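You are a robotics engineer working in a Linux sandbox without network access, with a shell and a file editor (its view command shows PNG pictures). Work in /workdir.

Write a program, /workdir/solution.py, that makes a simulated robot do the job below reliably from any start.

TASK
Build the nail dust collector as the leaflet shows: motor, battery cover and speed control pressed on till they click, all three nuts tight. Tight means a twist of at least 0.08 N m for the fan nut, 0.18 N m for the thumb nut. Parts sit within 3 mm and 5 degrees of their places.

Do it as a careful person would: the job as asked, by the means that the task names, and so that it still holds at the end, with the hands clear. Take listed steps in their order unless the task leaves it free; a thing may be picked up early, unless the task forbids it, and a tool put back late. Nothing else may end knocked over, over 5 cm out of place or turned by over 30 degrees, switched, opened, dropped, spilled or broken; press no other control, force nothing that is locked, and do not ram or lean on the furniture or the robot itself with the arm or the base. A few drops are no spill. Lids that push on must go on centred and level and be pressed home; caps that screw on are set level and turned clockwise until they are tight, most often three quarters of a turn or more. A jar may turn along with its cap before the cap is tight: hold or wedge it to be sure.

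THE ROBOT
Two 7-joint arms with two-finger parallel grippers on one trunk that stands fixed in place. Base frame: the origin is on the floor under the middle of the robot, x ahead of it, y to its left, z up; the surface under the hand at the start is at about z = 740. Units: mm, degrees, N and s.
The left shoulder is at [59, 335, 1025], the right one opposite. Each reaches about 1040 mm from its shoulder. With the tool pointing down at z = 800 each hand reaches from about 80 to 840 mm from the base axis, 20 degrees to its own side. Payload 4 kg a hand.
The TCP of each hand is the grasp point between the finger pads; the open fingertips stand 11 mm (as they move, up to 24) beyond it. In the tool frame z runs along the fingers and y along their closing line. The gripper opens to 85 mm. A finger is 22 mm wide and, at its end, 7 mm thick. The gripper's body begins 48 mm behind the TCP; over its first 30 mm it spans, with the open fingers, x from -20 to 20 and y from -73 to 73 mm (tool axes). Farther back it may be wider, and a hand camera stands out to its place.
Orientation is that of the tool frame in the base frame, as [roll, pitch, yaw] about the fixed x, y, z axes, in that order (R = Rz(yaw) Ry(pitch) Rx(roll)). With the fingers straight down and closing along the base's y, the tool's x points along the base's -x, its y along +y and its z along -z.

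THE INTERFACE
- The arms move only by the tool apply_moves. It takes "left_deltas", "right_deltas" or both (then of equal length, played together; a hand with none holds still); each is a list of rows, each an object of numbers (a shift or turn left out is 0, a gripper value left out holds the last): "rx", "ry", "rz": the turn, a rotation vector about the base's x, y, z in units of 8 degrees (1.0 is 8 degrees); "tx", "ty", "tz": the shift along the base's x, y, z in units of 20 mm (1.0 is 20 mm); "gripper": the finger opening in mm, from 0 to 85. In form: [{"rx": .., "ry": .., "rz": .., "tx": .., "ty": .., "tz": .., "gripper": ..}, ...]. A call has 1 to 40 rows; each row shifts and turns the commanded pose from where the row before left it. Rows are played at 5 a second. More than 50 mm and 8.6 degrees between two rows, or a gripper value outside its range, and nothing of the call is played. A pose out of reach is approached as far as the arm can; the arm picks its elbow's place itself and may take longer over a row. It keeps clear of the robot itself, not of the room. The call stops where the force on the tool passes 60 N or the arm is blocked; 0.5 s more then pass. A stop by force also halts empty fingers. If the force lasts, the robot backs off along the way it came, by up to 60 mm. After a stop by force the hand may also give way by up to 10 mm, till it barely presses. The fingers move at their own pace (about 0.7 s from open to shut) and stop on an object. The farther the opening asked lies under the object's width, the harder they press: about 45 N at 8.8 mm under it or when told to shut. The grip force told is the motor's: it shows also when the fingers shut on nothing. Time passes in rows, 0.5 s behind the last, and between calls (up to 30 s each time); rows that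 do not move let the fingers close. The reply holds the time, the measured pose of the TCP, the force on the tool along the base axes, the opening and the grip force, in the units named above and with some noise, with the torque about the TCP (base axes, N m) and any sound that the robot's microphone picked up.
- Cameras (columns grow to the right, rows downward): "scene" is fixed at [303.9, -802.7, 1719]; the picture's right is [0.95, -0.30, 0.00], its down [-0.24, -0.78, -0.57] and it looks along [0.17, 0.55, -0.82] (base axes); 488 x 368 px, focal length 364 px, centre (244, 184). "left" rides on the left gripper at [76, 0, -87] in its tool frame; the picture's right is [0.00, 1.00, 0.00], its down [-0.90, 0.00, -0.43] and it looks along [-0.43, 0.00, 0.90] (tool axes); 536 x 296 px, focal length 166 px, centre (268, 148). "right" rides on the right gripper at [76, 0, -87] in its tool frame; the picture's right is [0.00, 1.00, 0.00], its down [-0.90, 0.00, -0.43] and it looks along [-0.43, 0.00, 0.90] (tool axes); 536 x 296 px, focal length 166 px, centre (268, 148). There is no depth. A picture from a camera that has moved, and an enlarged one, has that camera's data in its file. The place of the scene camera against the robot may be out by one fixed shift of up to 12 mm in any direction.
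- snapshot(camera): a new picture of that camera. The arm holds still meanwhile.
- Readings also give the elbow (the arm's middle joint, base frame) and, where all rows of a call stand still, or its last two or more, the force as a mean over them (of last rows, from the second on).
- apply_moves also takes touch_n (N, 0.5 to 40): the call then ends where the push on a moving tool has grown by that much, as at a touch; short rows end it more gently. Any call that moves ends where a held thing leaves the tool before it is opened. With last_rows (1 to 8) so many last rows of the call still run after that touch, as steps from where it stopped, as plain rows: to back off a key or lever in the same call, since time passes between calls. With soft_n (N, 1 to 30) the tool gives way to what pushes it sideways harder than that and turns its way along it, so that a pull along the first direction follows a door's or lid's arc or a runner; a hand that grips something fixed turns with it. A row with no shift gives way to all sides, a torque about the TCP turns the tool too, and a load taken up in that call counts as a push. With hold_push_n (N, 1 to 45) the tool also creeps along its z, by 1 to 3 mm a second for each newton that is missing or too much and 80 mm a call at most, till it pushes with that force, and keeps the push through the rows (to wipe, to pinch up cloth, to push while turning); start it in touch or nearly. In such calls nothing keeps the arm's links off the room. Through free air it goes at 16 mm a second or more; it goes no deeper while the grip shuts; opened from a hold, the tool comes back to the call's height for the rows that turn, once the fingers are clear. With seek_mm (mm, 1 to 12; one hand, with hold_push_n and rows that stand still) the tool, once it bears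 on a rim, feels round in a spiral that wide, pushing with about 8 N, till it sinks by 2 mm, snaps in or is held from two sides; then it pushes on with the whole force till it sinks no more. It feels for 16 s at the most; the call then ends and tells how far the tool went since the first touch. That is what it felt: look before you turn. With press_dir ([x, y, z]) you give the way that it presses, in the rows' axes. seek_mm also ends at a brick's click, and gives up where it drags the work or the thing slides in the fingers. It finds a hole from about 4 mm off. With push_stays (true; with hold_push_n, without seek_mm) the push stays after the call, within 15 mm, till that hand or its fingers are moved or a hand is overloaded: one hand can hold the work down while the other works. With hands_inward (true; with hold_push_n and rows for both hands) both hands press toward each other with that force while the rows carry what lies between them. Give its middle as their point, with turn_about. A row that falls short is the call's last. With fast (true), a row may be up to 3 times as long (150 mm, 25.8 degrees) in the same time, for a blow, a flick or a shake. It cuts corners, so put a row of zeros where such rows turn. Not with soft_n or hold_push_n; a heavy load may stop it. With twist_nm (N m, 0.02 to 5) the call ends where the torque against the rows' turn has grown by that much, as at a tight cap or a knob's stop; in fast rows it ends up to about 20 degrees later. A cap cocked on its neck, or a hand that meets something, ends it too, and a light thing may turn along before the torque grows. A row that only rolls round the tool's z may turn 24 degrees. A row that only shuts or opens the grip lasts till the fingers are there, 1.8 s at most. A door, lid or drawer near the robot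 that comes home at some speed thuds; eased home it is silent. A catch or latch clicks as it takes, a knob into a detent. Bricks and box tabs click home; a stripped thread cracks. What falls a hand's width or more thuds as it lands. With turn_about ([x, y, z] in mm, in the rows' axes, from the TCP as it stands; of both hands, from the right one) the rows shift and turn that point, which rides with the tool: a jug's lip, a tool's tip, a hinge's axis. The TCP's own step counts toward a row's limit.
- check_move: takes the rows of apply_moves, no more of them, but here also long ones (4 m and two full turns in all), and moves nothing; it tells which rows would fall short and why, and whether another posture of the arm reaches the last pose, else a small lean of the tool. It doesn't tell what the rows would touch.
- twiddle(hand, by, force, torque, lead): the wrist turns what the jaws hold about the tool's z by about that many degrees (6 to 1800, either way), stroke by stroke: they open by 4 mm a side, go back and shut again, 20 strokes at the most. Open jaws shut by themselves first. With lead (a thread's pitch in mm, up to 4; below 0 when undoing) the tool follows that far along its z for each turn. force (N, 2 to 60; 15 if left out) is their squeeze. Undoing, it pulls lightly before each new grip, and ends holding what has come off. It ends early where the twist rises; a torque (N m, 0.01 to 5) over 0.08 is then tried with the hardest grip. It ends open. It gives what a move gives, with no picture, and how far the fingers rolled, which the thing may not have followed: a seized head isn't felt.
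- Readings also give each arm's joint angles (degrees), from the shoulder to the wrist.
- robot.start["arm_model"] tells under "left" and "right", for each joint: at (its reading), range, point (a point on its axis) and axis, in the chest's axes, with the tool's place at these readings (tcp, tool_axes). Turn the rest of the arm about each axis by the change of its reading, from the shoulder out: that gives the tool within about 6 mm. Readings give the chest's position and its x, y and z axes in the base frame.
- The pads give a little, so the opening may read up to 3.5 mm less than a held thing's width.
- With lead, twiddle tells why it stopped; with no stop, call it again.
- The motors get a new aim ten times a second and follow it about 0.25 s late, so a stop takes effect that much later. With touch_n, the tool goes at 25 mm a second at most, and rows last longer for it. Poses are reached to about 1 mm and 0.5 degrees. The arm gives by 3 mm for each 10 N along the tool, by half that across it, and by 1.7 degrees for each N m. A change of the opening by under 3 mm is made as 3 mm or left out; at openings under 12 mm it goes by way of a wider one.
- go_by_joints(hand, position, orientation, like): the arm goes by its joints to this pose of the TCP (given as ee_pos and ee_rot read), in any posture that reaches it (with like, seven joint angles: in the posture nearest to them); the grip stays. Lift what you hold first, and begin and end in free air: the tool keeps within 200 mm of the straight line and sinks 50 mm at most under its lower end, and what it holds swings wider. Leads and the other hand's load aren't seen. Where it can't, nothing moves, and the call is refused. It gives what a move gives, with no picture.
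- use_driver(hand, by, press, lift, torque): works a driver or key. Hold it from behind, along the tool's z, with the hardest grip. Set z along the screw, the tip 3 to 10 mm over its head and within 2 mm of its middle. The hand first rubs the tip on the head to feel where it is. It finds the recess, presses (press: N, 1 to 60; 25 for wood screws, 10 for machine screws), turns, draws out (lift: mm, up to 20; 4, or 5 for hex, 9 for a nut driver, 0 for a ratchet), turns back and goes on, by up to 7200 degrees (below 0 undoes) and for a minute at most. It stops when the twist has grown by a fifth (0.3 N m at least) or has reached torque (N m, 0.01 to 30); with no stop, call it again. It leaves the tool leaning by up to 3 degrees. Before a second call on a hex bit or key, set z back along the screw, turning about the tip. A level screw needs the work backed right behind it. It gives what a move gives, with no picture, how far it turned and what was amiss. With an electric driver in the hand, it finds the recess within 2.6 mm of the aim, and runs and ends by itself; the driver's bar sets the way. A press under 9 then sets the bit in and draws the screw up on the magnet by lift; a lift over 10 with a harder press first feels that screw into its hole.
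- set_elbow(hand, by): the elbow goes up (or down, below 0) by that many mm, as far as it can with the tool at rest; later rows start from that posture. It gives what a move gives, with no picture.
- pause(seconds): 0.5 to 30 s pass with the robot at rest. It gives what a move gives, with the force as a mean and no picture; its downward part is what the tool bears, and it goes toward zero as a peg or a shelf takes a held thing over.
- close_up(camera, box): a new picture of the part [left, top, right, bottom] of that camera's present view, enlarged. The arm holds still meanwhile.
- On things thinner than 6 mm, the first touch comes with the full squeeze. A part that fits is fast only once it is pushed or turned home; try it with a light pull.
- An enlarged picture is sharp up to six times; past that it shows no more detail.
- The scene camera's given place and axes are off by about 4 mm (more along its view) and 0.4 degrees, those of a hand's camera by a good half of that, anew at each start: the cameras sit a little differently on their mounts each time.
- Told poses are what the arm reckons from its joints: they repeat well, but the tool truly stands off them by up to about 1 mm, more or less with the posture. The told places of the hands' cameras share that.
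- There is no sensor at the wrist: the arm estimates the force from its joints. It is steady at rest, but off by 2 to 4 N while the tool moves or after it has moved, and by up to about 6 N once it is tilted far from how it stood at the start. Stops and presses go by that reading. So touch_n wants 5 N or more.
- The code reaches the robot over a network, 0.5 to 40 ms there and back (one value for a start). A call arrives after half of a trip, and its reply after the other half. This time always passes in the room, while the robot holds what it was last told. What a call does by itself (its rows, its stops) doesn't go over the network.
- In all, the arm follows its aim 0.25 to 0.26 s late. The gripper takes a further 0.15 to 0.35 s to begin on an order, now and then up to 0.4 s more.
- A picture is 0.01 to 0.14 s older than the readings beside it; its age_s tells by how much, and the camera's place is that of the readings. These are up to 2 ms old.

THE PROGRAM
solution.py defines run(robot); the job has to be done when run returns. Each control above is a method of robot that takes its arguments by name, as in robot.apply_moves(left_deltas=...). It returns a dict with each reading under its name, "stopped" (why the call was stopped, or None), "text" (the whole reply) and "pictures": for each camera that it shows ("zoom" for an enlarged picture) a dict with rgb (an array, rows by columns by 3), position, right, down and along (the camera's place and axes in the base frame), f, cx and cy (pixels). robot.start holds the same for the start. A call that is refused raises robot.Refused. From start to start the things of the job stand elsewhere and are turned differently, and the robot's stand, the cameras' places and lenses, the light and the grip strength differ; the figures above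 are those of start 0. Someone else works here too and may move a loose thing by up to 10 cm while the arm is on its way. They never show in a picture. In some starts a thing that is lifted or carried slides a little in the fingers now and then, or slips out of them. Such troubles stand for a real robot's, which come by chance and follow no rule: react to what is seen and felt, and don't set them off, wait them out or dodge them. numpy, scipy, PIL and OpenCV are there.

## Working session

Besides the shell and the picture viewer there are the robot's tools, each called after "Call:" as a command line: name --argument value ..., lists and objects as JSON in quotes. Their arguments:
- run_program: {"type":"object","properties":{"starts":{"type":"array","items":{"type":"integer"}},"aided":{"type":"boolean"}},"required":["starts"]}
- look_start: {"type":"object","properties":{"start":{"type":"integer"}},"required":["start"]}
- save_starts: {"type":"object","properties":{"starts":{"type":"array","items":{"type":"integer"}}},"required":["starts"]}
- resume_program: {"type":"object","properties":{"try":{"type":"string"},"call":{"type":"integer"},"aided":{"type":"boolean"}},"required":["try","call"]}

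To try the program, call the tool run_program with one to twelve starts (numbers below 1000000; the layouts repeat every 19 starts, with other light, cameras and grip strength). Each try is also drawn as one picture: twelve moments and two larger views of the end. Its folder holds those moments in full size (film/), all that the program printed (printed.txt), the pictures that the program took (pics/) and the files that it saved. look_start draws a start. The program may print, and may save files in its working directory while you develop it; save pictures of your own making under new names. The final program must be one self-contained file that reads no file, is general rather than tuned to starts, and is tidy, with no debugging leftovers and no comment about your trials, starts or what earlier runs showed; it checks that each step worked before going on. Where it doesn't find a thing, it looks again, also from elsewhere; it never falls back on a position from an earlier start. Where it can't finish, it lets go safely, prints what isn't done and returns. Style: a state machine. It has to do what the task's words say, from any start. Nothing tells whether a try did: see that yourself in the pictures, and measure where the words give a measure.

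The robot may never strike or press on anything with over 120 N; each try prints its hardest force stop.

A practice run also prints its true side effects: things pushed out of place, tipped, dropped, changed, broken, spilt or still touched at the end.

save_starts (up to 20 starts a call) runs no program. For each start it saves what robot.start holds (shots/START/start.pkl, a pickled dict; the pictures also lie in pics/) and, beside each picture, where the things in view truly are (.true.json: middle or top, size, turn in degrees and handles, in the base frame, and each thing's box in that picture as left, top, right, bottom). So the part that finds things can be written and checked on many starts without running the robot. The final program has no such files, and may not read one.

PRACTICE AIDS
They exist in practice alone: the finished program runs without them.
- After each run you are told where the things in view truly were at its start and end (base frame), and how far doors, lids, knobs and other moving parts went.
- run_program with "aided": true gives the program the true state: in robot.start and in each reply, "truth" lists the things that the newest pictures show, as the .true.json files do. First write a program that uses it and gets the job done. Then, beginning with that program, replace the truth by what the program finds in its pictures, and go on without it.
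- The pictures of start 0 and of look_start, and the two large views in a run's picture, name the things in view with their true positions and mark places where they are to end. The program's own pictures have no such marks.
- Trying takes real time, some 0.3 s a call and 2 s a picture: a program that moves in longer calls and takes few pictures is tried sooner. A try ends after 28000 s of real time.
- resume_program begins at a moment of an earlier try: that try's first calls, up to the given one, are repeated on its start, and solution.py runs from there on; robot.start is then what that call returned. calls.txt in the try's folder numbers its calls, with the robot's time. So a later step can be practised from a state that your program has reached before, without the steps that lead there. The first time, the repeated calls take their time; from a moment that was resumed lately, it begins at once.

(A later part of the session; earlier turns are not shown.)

```bash
cd /workdir && cat src/e_plan.py
```

```text
# ----------------------------------------------------------------------------
# What is where, and how to move it
# ----------------------------------------------------------------------------

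class World:
    """What is known of the things on the table, and how many steps are done."""

    def __init__(self):
        self.known = []
        self.missed = []  # things that were not where they had been
        self.dismissed = []  # seeming things that a close look did not bear out
        self.shunned = []  # spots where a part could not be set down
        self.lost_at = None
        self.done = 0
        self.calibrated = False
        self.area = None

    @property
    def step(self):
        return STEPS[self.done]

    @property
    def housing(self):
        return self.first(HOUSING)

    @property
    def loose(self):
        return [thing for thing in self.known if thing.kind.width]

    def first(self, kind):
        return next((thing for thing in self.known if thing.kind is kind), None)

    def things(self, but=None):
        """All that is known, with the parts that are built in."""
        steps = STEPS[:self.done] if self.housing else ()
        built = [Thing(step.kind, self.housing.pose @ step.place) for step in steps]
        return [thing for thing in self.known + built if thing is not but]

    def ceiling(self, but=None):
        """A height above all things but the leaflet."""
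        tops = [thing.top + 20 for thing in self.loose if thing is not but]
        return float(np.clip(max(tops, default=0), TABLE + 132, TABLE + 175))

    def lacking(self):
        """The kinds of the things that ought to be on the table and are not known, the largest first."""
        parts = [RACK] + [step.kind for step in STEPS[self.done:]] if self.calibrated else []
        wanted = [HOUSING, LEAFLET] + sorted(parts, key=lambda kind: -kind.shape.radius)
        for thing in self.known:
            wanted.remove(thing.kind)
        return wanted

    def add(self, thing):
        """Notes a thing that was found; a part of a kind that has been missed may have fallen."""
        if thing:
            thing.fallen = thing.in_doubt = any(other.kind is thing.kind for other in self.missed)
            self.known.append(thing)

    def lose(self, thing):
        """Notes that a thing is not where it was thought to be."""
        if thing in self.known:
            self.known.remove(thing)
            self.missed.append(thing)
            self.lost_at = thing.pose.p

    def dismiss(self, thing):
        self.lose(thing)
        self.dismissed.append(thing)

    def review(self, view, held=None):
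        """Follows up the known things in a new view."""
        for thing in list(self.known):
            now = thing if thing is held else follow(view, thing, self.things(but=thing))
            if now is not thing:
                self.lose(thing)
                self.add(now)

    def discover(self, views, least_support):
        """Looks in these views for what is lacking; where a thing was dismissed, only a sure match counts."""
        for kind in self.lacking():
            dismissed = [thing for thing in self.dismissed if thing.kind is kind and least_support < SURE]
            found = detect(views, kind, self.things() + dismissed, least_support)
            self.add(found and found.thing)
        if not self.lacking():
            self.lost_at = None

    def guess(self, views):
        """Takes a patch of colour for the present step's part, if none is known."""
        kind = self.step.kind
        thing = None if self.first(kind) else suspect(views, kind, self.things() + self.dismissed, self.area)
        if thing:
            thing.fallen = thing.in_doubt = True
            self.known.append(thing)

    def free_spots(self, part):
        """Points amid the things' first places, with the room that there is about them but for the part."""
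        low, high = self.area.min_bound, self.area.max_bound
        spots = vec(*itertools.product(np.arange(low[0], high[0], 25), np.arange(low[1], high[1], 25)))
        spots = spots[outside(self.area, spots) < -25]
        taken = self.things(but=part) + self.shunned + [t for t in self.missed if t.kind in self.lacking()]
        room = np.linalg.norm(spots[:, None] - np.vstack([t.cloud[:, :2] for t in taken]), axis=2).min(1)
        inside = [t.shape.distance(t.pose.inverse()(level(spots, TABLE + 1))) < 0 for t in taken]
        room[np.any(inside, 0)] = 0
        return spots, room


class Grasp(Pose):
    """The tool's pose in a part's frame, and the width that the fingers close on."""

    def __init__(self, p, R, width):
        super().__init__(p, R)
        self.width, self.opening = width, round(width + 12)


@dataclass(eq=False)
class Move:
    """One arm takes a part to a goal.

    The goal of a final move is in the housing's frame; any other sets the part
    down where it can be taken better or is out of the way.
    """
    arm: Arm
    part: Thing
    grasp: Grasp
    goal: Pose
    final: bool
    score: float
    placed: bool = False


STROKE = 288.0
LEANS = (0, 8, -8, 16, -16, 24, -24, 30, -30, 36, -36, 42, -42, 48, 54, 60, 65)
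# Where a part may be on the finger pads: so far aside of their middle and so far up from their tips.
ON_PAD = ((0, 9), (3, 7), (-3, 7), (0, 5), (6, 5), (-6, 5), (7.5, 3.5), (-7.5, 3.5))


def clears_table(tool, opening):
    cloud = hand_shape(round(opening)).cloud
    return np.all(tool(cloud)[:, 2] > TABLE + np.where(cloud[:, 2] < -40, 10.0, 1.3))


def room_for(arm, tool, opening, things):
    """The gap that the hand has at this pose; under zero if it cannot be there."""
    if not arm.kinematics.reaches(tool) or not clears_table(tool, opening):
        return -math.inf
    return Body(hand_shape(opening), tool).gap(things, 14.0)


def in_sight(tool, part, things):
    """Whether the hand's camera sees the part's middle from this pose."""
    point, eye = part.middle[None], tool(CAMERA.p)
    return not any(thing.could_hide(point, eye) and thing.hides(point, eye, 3.0)[0] for thing in things)


def ease(arm, tool):
    """A preference for an elbow that is not folded up and a wrist that is not wound round."""
    q = next(arm.kinematics.postures(tool))
    return -max(q[3] - 115, 0) / 4 - abs(q[4]) / 60 - abs(q[6]) / 100


def vantages(world, arm, part):
    """Three poses of the open hand, far apart, from which its camera sees the part: aslant, or else from above."""
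    things, centre = world.things(but=part), part.middle
    for offset in (60, -30):
        tools = []
        for turn in range(-120, 121, 20):
            R = tool_down(arm.kinematics.azimuth(centre) + turn)
            tool = Pose(centre + offset * R[:, 0], R).at_height(world.ceiling() + 25)
            tool = arm.kinematics.within_reach(tool, centre)
            if tool and room_for(arm, tool, 85, things) > 10 and in_sight(tool, part, things):
                tools.append(tool)
        if len(tools) > 4:
            return [tools[0], tools[len(tools) // 2], tools[-1]]
    return []


def plan_final(world, arm, part):
    """The best move that takes an upright part straight to its place, or None."""
    if part.pose.tilt > 1:
        return None
    step, kind = world.step, part.kind
    things = world.things(but=part)

    def rated(tool, opening, least):
        room = room_for(arm, tool, opening, things)
        return room + ease(arm, tool) if room >= least else -math.inf

    def taking(grasp):
        tool = part.pose @ grasp
        return rated(tool, grasp.opening, 2.0) + 6 * in_sight(tool.raised(35), part, things)

    grasps = [Grasp(UP * (kind.tips + fingertip(kind.width)), tool_down(spin), kind.width) for spin in kind.spins]
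    grasp, place = max(grasps, key=taking), world.housing.pose @ step.place
    spins = kind.spins
    if step.screws:
        spins = [arm.kinematics.azimuth(place.p) + STROKE / 2 - (place @ grasp).yaw]
    put, spin = max((rated(place @ upright(0, 0, step.rest, spin) @ grasp, grasp.opening - 6, 0.0), spin)
                    for spin in spins)
    score = taking(grasp) + put / 4
    return Move(arm, part, grasp, step.place @ upright(0, 0, 0, spin), True, score) if score > -math.inf else None


def ways_to_hold(part, moves_left):
    """The holds and leans with which the part can be laid that many moves from standing, the easiest first.

    Each comes as its drawback, the width, the point between the fingers and
    the tool's axes in the part's frame, and the attitude that the part gets.
    """
    kind, up, ways = part.kind, part.pose.R[2], []
    spins = np.arange(0, 180, 15) if kind.round and abs(up[2]) > 0.9 else vec(0, 180)
    for rank, (width, axes, point) in enumerate(kind.holds):
        for spin, quarter in itertools.product(spins + heading(up) * kind.round, range(4)):
            hold = upright(0, 0, 0, spin) @ Pose(point, axes)
            slant, turned = abs(up @ hold.R[:, 1]), rot_y(90 * quarter) @ hold.R.T
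            if slant > 0.6 or kind.moves_to_stand(turned) != moves_left:
                continue
            attitude = resting(kind, turned)
            for side, lean in itertools.product((0, 180), LEANS):
                R = turned.T @ tool_down(side, lean)
                steepest = max(180 - Pose(R=part.pose.R @ R).tilt, abs(lean))
                if steepest < 66:
                    ways.append((steepest / 8 + 10 * slant + 3 * rank, width, hold.p, R, attitude))
    return sorted(ways, key=lambda way: way[0])


def possible_grasps(arm, part, things, moves_left):
    """Those of these ways for which the hand has room, as score, grasp and attitude, the best first."""
    found, alone = [], [Body(part.shape, Pose())]
    for drawback, width, point, R, attitude in ways_to_hold(part, moves_left):
        for aside, depth in ON_PAD:
            grasp = Grasp(point - R @ vec(aside, 0, fingertip(width) - depth), R, width)
            tool = part.pose @ grasp
            if not (clears_table(tool, width) and clears_table(attitude @ grasp, width)):
                continue
            room = room_for(arm, tool, grasp.opening, things)
            if room >= 2.0 and Body(hand_shape(grasp.opening), grasp).gap(alone) > 1.5:
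                sight = in_sight(tool.raised(35), part, things)
                found.append((room + ease(arm, tool) + 4 * sight + depth / 3 - drawback, grasp, attitude))
                break
            if room < -6:
                break
        if len(found) == 30:
            break
    return sorted(found, key=lambda option: -option[0])


def plan_set_down(world, arm, part, grasps, onward):
    """The best move that rests the part on a free spot with one of these grasps, or None.

    `onward` rates what can be done with it from there, or gives None.
    """
    if not grasps:
        return None
    things, place = world.things(but=part), (world.housing or part).pose.p
    spots, rooms = world.free_spots(part)
    rooms -= np.linalg.norm(grasps[0][2](part.shape.cloud)[:, :2], axis=1).max()
    merit = np.minimum(rooms, 70) - 0.05 * (np.linalg.norm(spots - part.pose.p[:2], axis=1)
                                            + np.linalg.norm(spots - place[:2], axis=1))
    moves, tried = [], []
    for index in np.argsort(-merit):
        if rooms[index] < 5 or any(norm(spots[index] - spot) < 40 for spot in tried):
            continue
        tried.append(spots[index])
        options = []
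        for (score, grasp, attitude), yaw in itertools.product(grasps[:5], range(0, 360, 30)):
            goal = upright(*spots[index], 0, yaw) @ attitude
            room = room_for(arm, goal @ grasp, grasp.opening, things)
            if room >= 6.0 and arm.kinematics.reaches((goal @ grasp).raised(70)):
                options.append(Move(arm, part, grasp, goal, False, score + room + ease(arm, goal @ grasp)))
        best = max(options, key=lambda move: move.score, default=None)
        prospect = onward(best.goal) if best and Body(part.shape, best.goal).gap(things) > 4 else None
        if prospect is not None:
            best.score += prospect + merit[index] / 10
            moves.append(best)
        if len(moves) == 3:
            break
    return max(moves, key=lambda move: move.score, default=None)


def plan_righting(world, arms, moves_left, arm, part):
    """Lays the part that many moves from standing, on a spot from where it can go on."""
    things, start = world.things(but=part), part.pose

    def onward(pose):
        part.pose = pose
        if moves_left:
            scores = [way[0] for other in arms for way in possible_grasps(other, part, things, moves_left - 1)]
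        else:
            scores = [move.score for other in arms if (move := plan_final(world, other, part))]
        part.pose = start
        return max(scores, default=None)

    if moves_left > part.kind.moves_to_stand(start.R):
        return None
    return plan_set_down(world, arm, part, possible_grasps(arm, part, things, moves_left), onward)


def plan_clearing(world, arms, arm, part):
    """Takes a neighbour that is in the way of the part to a free spot."""
    def onward(pose):
        return 0.0 if norm(pose.p - part.pose.p) > 170 else None

    def grasps_as_it_lies(by, thing, things):
        return possible_grasps(by, thing, things, thing.kind.moves_to_stand(thing.pose.R))

    for other in sorted(world.loose, key=lambda thing: norm(thing.pose.p - part.pose.p))[1:4]:
        rest = [thing for thing in world.things(but=part) if thing is not other]
        if any(grasps_as_it_lies(any_arm, part, rest) for any_arm in arms):
            move = plan_set_down(world, arm, other, grasps_as_it_lies(arm, other, world.things(but=other)), onward)
            if move:
                return move
    return None


def plan_move(world, arms, last_arm):
    """The next move for the present step, or None."""
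    pairs = [(arm, part) for part in world.loose if part.kind is world.step.kind for arm in arms]
    for plan in (functools.partial(plan_final, world),
                 *(functools.partial(plan_righting, world, arms, moves_left) for moves_left in range(3)),
                 functools.partial(plan_clearing, world, arms)):
        moves = [move for move in itertools.starmap(plan, pairs) if move]
        if moves:
            return max(moves, key=lambda move: move.score + 2 * (move.arm is last_arm))
    return None
```

```bash
cd /workdir && cat src/dev_job.py src/dev_drop.py src/dev_exp.py src/dev_shim.py src/dev_truth.py; cat lg.sh
```

```text
# ---- dev: logging of the job ----
import traceback, os
_fit, _calibrate = fit, calibrate
def _truth_near(view, kind, pose):
    c = [t for t in getattr(view, 'truth', []) if NAMES.get(t['name']) is kind]
    mid = pose(kind.shape.cloud.max(0) / 2 + kind.shape.cloud.min(0) / 2)
    return min(c, key=lambda t: norm(vec(*t['centre']) - mid), default=None), mid
def fit(views, body, others, play, frame=None):
    f = _fit(views, body, others, play, frame)
    if DEV.get('quiet'): return f
    kind = getattr(body, 'kind', None); ref = frame or body.frame
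    d = ref.inverse() @ f.pose @ body.pose.inverse() @ ref
    t, mid = _truth_near(views[0], kind, f.pose) if kind else (None, None)
    log('  FIT', 'inhand' if frame else '', kind.name if kind else '?', 'v%d' % views[0].n, 'sup %.2f seen %.2f' % (f.support, f.seen), 'd', d.p.round(2).tolist(), to_rotvec(d.R).round(1).tolist(), 'at', f.pose.p, 'yaw %.1f' % f.pose.yaw,
        ('| truth-fit %s tilt %s yaw %s z %s' % ((vec(*t['centre']) - mid).round(1).tolist(), t['tilt'], t['yaw'], t['foot_top_z'])) if t else '')
    with open('fits.pks', 'ab') as o:
        pickle.dump(dict(n=views[0].n, kind=kind.name, pose=(body.pose.p, body.pose.R), play=play, frame=None if frame is None else (frame.p, frame.R), out=(f.pose.p, f.pose.R), support=f.support, seen=f.seen, tag=DEV['tag'],
                         others=[(x.kind.name, x.pose.p, x.pose.R) for x in others]), o)
    return f
def calibrate(views, housing, others):
    DEV['quiet'] = True; f = _calibrate(views, housing, others); DEV['quiet'] = False
    d = CAMERA.inverse() @ views[0].lens.mount
    log('  CALIB sup %.2f' % f.support, f.pose.p, 'yaw %.2f' % f.pose.yaw, 'mount', d.p.round(2).tolist(), to_rotvec(d.R).round(2).tolist()); return f
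_make_out = make_out
def make_out(views, guess, others):
    DEV['quiet'] = True; t0 = _time.process_time(); f = _make_out(views, guess, others); DEV['quiet'] = False
    with open('exam.pks', 'ab') as o:
        pickle.dump(dict(views=[v.n for v in views], kind=guess.kind.name, guess=(guess.pose.p, guess.pose.R), others=[(x.kind.name, x.pose.p, x.pose.R) for x in others]), o)
    c = [_truth_near(v, guess.kind, (f or guess).pose) for v in views]; c = [a for a, m in c if a]
    t = min(c, key=lambda t: norm(vec(*t['centre']) - (f or guess).middle), default=None)
    log('  MADE', guess.kind.name, ['v%d' % v.n for v in views], 'guess', guess.middle, 't%.0f' % guess.pose.tilt, '->', ('%s t%.0f' % (f.middle, f.pose.tilt)) if f else None,
        ('| truth e%.1f t%d z%s' % (norm(vec(*t['centre']) - (f or guess).middle), t['tilt'], t['foot_top_z'])) if t else '| no truth', 'cpu %.0f' % (_time.process_time() - t0)); return f
_suspect = suspect
def suspect(views, kind, others, area):
    f = _suspect(views, kind, others, area); log('  SUSPECT', kind.name, f and f.middle); return f
_axis = Job.axis_of_nut
def _logged_axis(self, foot):
    a = _axis(self, foot); log('  AXIS', a is not None and (a - self.goal().p).round(2).tolist()); return a
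Job.axis_of_nut = _logged_axis
_KINDS = {k.name: k for k in [HOUSING, RACK, LEAFLET] + [s.kind for s in STEPS]}
class _Dump(pickle.Pickler):
    def persistent_id(self, o):
        if isinstance(o, Kind): return 'k' + o.name
        if isinstance(o, Shape): return 's' + next(n for n, k in _KINDS.items() if k.shape is o)
        if isinstance(o, Proxy): return 'robot'
        if isinstance(o, View): return 'view'
    def reducer_override(self, o):
        if isinstance(o, type) and o.__name__ in globals() and globals()[o.__name__] is o and o.__module__ == Job.__module__: return (eval, ('__import__("builtins")._DEVG["%s"]' % o.__name__,))
        return NotImplemented
def load_job(run, call, robot=None):
    import builtins; builtins._DEVG = globals()
    class Load(pickle.Unpickler):
        def persistent_load(self, i): return robot if i == 'robot' else None if i == 'view' else _KINDS[i[1:]] if i[0] == 'k' else _KINDS[i[1:]].shape
    found = None
    with open('/workdir/runs/%s/jobs.pks' % run, 'rb') as f:
        while True:
            try: n, name, blob = pickle.load(f)
            except EOFError: break
            if n == call and (found is None or not DEV.get('first')): found = name, blob
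    import io; job = Load(io.BytesIO(found[1])).load(); job.views = []
    return job, found[0]
def _save_job(job, name):
    import io; b = io.BytesIO(); _Dump(b).dump(job)
    with open('jobs.pks', 'ab') as f: pickle.dump((DEV['calls'], name, b.getvalue()), f)
def _wrap_state(name):
    fn = getattr(Job, name)
    def state(self):
        DEV['tag'] = '%s %d' % (name, self.world.done); DEV['job'] = self
        _save_job(self, name)
        log('==', name.upper(), '@%d' % DEV['calls'], self.world.done, STEPS[self.world.done].kind.name if self.world.done < len(STEPS) else '')
        if DEV['clock'] > DEV.get('limit', 3000) and name != 'finish': self.reason = 'dev time limit'; return State.FINISH
        if self.world.done >= DEV.get('stop_after', 99) and name == 'plan': return State.FINISH
        t0 = _time.process_time()
        try: out = fn(self)
        except Trouble as e:
            log('!! TROUBLE', type(e).__name__, e); raise
        if name == 'plan' and self.move:
            m = self.move; log('  MOVE', m.arm.name, m.part.kind.name, 'final' if m.final else 'to %s' % m.goal.p, 'from', m.part.pose.p, 'lean %.0f > %.0f' % (180 - (m.part.pose @ m.grasp).tilt, 180 - (m.goal @ m.grasp).tilt), 'w', m.grasp.width, 'tilt %.0f > %.0f' % (m.part.pose.tilt, m.goal.tilt), 'cpu %.1f' % (_time.process_time() - t0))
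        return out
    setattr(Job, name, state)
for _s in State:
    if _s is not State.END: _wrap_state(_s.name.lower())
def _logged(name):
    fn = getattr(World, name)
    def logged(self, views, arg=None):
        before = list(self.known); t0 = _time.process_time(); DEV['quiet'] = True
        V = views if isinstance(views, list) else [views]; lack = self.lacking()
        if name == 'review' or lack:
            with open('stock.pks', 'ab') as o:
                pickle.dump(dict(what=name, views=[v.n for v in V], done=self.done, known=[(x.kind.name, x.pose.p, x.pose.R) for x in self.known], arg=self.known.index(arg) if isinstance(arg, Thing) else arg, tag=DEV['tag']), o)
        fn(self, views, arg); DEV['quiet'] = False
        def told(t):
            tr, mid = None, None
            c = [_truth_near(v, t.kind, t.pose) for v in V]; c = [(norm((vec(*a['centre']) - m)[:2]), a['tilt']) for a, m in c if a]
            return '%s(%.0f,%.0f,t%.0f|%s)' % (t.kind.name, *t.pose.p[:2], t.pose.tilt, 'e%.0f t%d' % min(c) if c else '-')
        gone, new = [told(t) for t in before if t not in self.known], [told(t) for t in self.known if t not in before]
        if name == 'review' or lack:
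            log('  ' + name.upper(), '' if name == 'review' else arg, ['v%d' % v.n for v in V], *(['GONE'] + gone if gone else []), *(['NEW'] + new if new else []), *(['LACK'] + [k.name for k in self.lacking()] if self.lacking() else []), 'cpu %.1f' % (_time.process_time() - t0))
    setattr(World, name, logged)
_logged('review'); _logged('discover')
_has_slid = Job.follow_slide
def _logged_slid(self):
    first = self.first_seat; seats = []; fn = self.seat_in_hand
    self.seat_in_hand = lambda x: seats.append(fn(x)) or seats[-1]
    try: out = _has_slid(self)
    finally: del self.seat_in_hand
    d = seats[0] @ first.inverse()
    log('  SLIDE', self.move.part.kind.name, 'True' if out >= 2.5 or abs(d.p[2]) > 2 else 'False', d.p.round(2).tolist(), to_rotvec(d.R).round(1).tolist()); return out
Job.follow_slide = _logged_slid
def run(robot):
    if 'resume' in DEV:
        job, name = load_job(*DEV['resume'], Proxy(robot)); DEV['calls'] = DEV['resume'][1]
        job.survey = lambda: (job.__dict__.pop('survey'), State[name.upper()])[1]
    else: job = Job(Proxy(robot))
    try: job.run()
    except Exception:
        log(traceback.format_exc()); print(traceback.format_exc()[-600:])
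    log('END', job.world.done)


# ---- dev: deliberate drops in the real job ----
import random
_rng = random.Random(int((os.getcwd().split('start') + ['0'])[1] or 0) + 1000)
_carry = Job.carry
_dropped = set()
def _dropping_carry(self):
    move, arm, world = self.move, self.arm, self.world
    flat = move.part.kind in (FAN, GRILLE)
    if world.done in _dropped or world.done not in DEV.get('drop_steps', range(14)): return _carry(self)
    _dropped.add(world.done)
    if _rng.random() > DEV.get('p', 0.55) * (0.4 if flat else 1): return _carry(self)
    height = self.safe_height(arm.command); arm.rise(height)
    a = arm.command; u = _rng.uniform(0, 0.3)
    goal = Pose(a.p + (self.goal().p - a.p) * vec(u, u, 0), a.R)
    lean = 0 if flat else _rng.choice([0, 40, 60, 75, 75])
    for lean in (lean, lean * .6, 0):
        tilted = Pose(goal.p + UP * 10, goal.R @ rot_y(lean))
        if room_for(arm, tilted, 85, world.things(but=move.part)) > 10: break
    try: arm.line(tilted, step=25)
    except Refusal: pass
    log('DROP', move.part.kind.name, 'lean', lean, 'at', arm.pose.p)
    arm.held_width = None; arm.grip(move.grasp.width + 8)
    raise Slipped('dropped on purpose')
Job.carry = _dropping_carry


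def run(robot):
    r = Proxy(robot); ear = Ear(); hand = DEV.get('hand') or min(HANDS, key=lambda h: robot.start[h + '_ee_pos'][2]); arm = Arm(r, hand, ear); ear.latched = False
    def truth(tag):
        o = r.snapshot(camera=hand)
        log('TRUTH', tag, [(t['name'], t['centre'], t['foot_top_z'], t['tilt']) for t in o['truth'] if t['name'] in ('fan motor', 'collector housing')], [l for l in o['text'].splitlines() if 'heard' in l])
    truth('touch')
    arm.let_go(42); arm.settle(); truth('open')
    top = arm.pose.p[2] - fingertip(36) - 8 + 18 + fingertip(14)
    arm.line(arm.command.at_height(top + 8), step=10); arm.grip(14); truth('shut')
    arm.line(arm.command.at_height(top - 6), step=2.5, touch=6)
    d = unit(-UP - 0.35 * rot_z(arm.kinematics.azimuth(arm.pose.p))[:, 0])
    for f in (14, 20, 26, 32, 38, 45):
        arm._play([STILL] * 6, arm.command, hold_push_n=f, press_dir=d.tolist())
    truth('tamped'); arm._play([STILL] * 7, arm.command, hold_push_n=3, press_dir=d.tolist()); truth('relaxed')
    arm.line(arm.command.raised(20), step=5); truth('end')


# ---- dev shim ----
import pickle, time as _time
np.set_printoptions(precision=1, suppress=True, linewidth=200)
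DEV = dict(tag='', truth={}, clock=0.0, calls=0, shots=0, last_truth=None)
def log(*a):
    with open('log.txt', 'a') as f: print('%6.1f' % DEV['clock'], *a, file=f)
class Proxy:
    def __init__(s, robot):
        s._r = robot; s.start = robot.start; s.Refused = robot.Refused
    def __getattr__(s, name):
        fn = getattr(s._r, name)
        def call(**kw):
            DEV['calls'] += 1
            try: o = fn(**kw)
            except s._r.Refused as e:
                log('   #%d' % DEV['calls'], name, 'REFUSED', str(e)[:300]); raise
            if 'truth' in o and name in ('close_up', 'snapshot'): DEV['last_truth'] = o['truth']; DEV.setdefault('recent', []).extend(o['truth'])
            if 'clock' in o: DEV['clock'] = o['clock']
            if name in ('close_up', 'snapshot'): return o
            h = kw.get('hand') or ('left' if 'left_deltas' in kw else 'right')
            rows = kw.get(h + '_deltas')
            d = ''
            if rows:
                t = [sum(r.get(k, 0) for r in rows) * u for k, u in (('tx', 20), ('ty', 20), ('tz', 20), ('rz', 8))]
                d = '%dr d(%.1f %.1f %.1f rz%.0f)' % (len(rows), *t) + (' g%.0f' % rows[0]['gripper'] if 'gripper' in rows[0] else '')
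            opt = {k: v for k, v in kw.items() if 'deltas' not in k and k not in ('hand', 'position', 'orientation', 'like')}
            heard = [l for l in o['text'].splitlines() if l.startswith('heard')]
            R = Rotation.from_euler('xyz', o[h + '_ee_rot'], True).as_matrix()
            log('   #%d' % DEV['calls'], h[0], name[:5], d, opt or '', '->', np.array(o[h + '_ee_pos']), 'yaw %.1f ln %.1f' % (heading(R[:, 0]), 180 - Pose(R=R).tilt), 'F', np.array(o[h + '_ft_force']), 'Mz %.2f' % o[h + '_wrist_torque'][2],
                'w %.1f/%.0f' % (o[h + '_width'], o[h + '_finger_force']), ('q' + str(np.round(o[h + '_joint angles']).astype(int))) if name != 'apply_moves' or DEV.get('joints') else '', 'STOP:' + str(o['stopped'])[:70] if o.get('stopped') else '', *heard,
                'REACH' if 'out of reach' in o['text'] else '')
            return o
        return call
_view_init = View.__init__
def _recording_init(self, picture, lens, position, opening):
    _view_init(self, picture, lens, position, opening)
    truth = list({(t['name'], tuple(t['centre'])): t for t in DEV.pop('recent', [])}.values())
    self.truth = truth
    hand = getattr(lens, 'hand', '')
    pic = dict(picture); pic['rgb'] = cv2.imencode('.png', np.asarray(pic['rgb']))[1].tobytes()
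    with open('shots.pks', 'ab') as f:
        pickle.dump(dict(hand=hand, tag=DEV['tag'], pic=pic, pos=np.array(position), width=opening, truth=truth, mount=(lens.mount.p, lens.mount.R), call=DEV['calls'], n=DEV['shots'], extra=DEV.get('extra')), f)
    self.n = DEV['shots']; DEV['shots'] += 1
View.__init__ = _recording_init
_arm_init = Arm.__init__
def _named_init(self, robot, name, ear):
    _arm_init(self, robot, name, ear); self.lens.hand = name
Arm.__init__ = _named_init
NAMES={'collector housing':HOUSING,'battery rack':RACK,'fan motor':MOTOR,'fan wheel':FAN,'fan nut':FAN_NUT,'battery':BATTERY,'battery cover':COVER,'speed control':KNOB,'pleated filter':FILTER,'top grille':GRILLE,'thumb nut':THUMB_NUT,'wrist pad':PAD}
def true_pose(t):
    k=NAMES[t['name']]; c=vec(*t['centre']); z=t['foot_top_z'][0]
    if k is HOUSING: return Pose(vec(c[0],c[1],TABLE)+rot_z(t['yaw']+90)@vec(25,35,0),rot_z(t['yaw']+90))
    if k in (MOTOR,BATTERY) and t['tilt']>60:
        R=rot_z(t['yaw'])@rot_y(90); return Pose(vec(c[0],c[1],TABLE+k.width/2)-R[:,2]*t['size'][2]/2,R)
    return upright(c[0],c[1],z,t['yaw']+(90 if k is COVER else 0))
#!/bin/bash
# lg.sh run [from-pattern] [n]
f=/workdir/runs/$1/log.txt
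if [ -n "$2" ]; then awk -v p="$2" 'f||$0~p{f=1;print}' $f | head -${3:-60}; else cat $f; fi | cut -c1-${W:-220}
```

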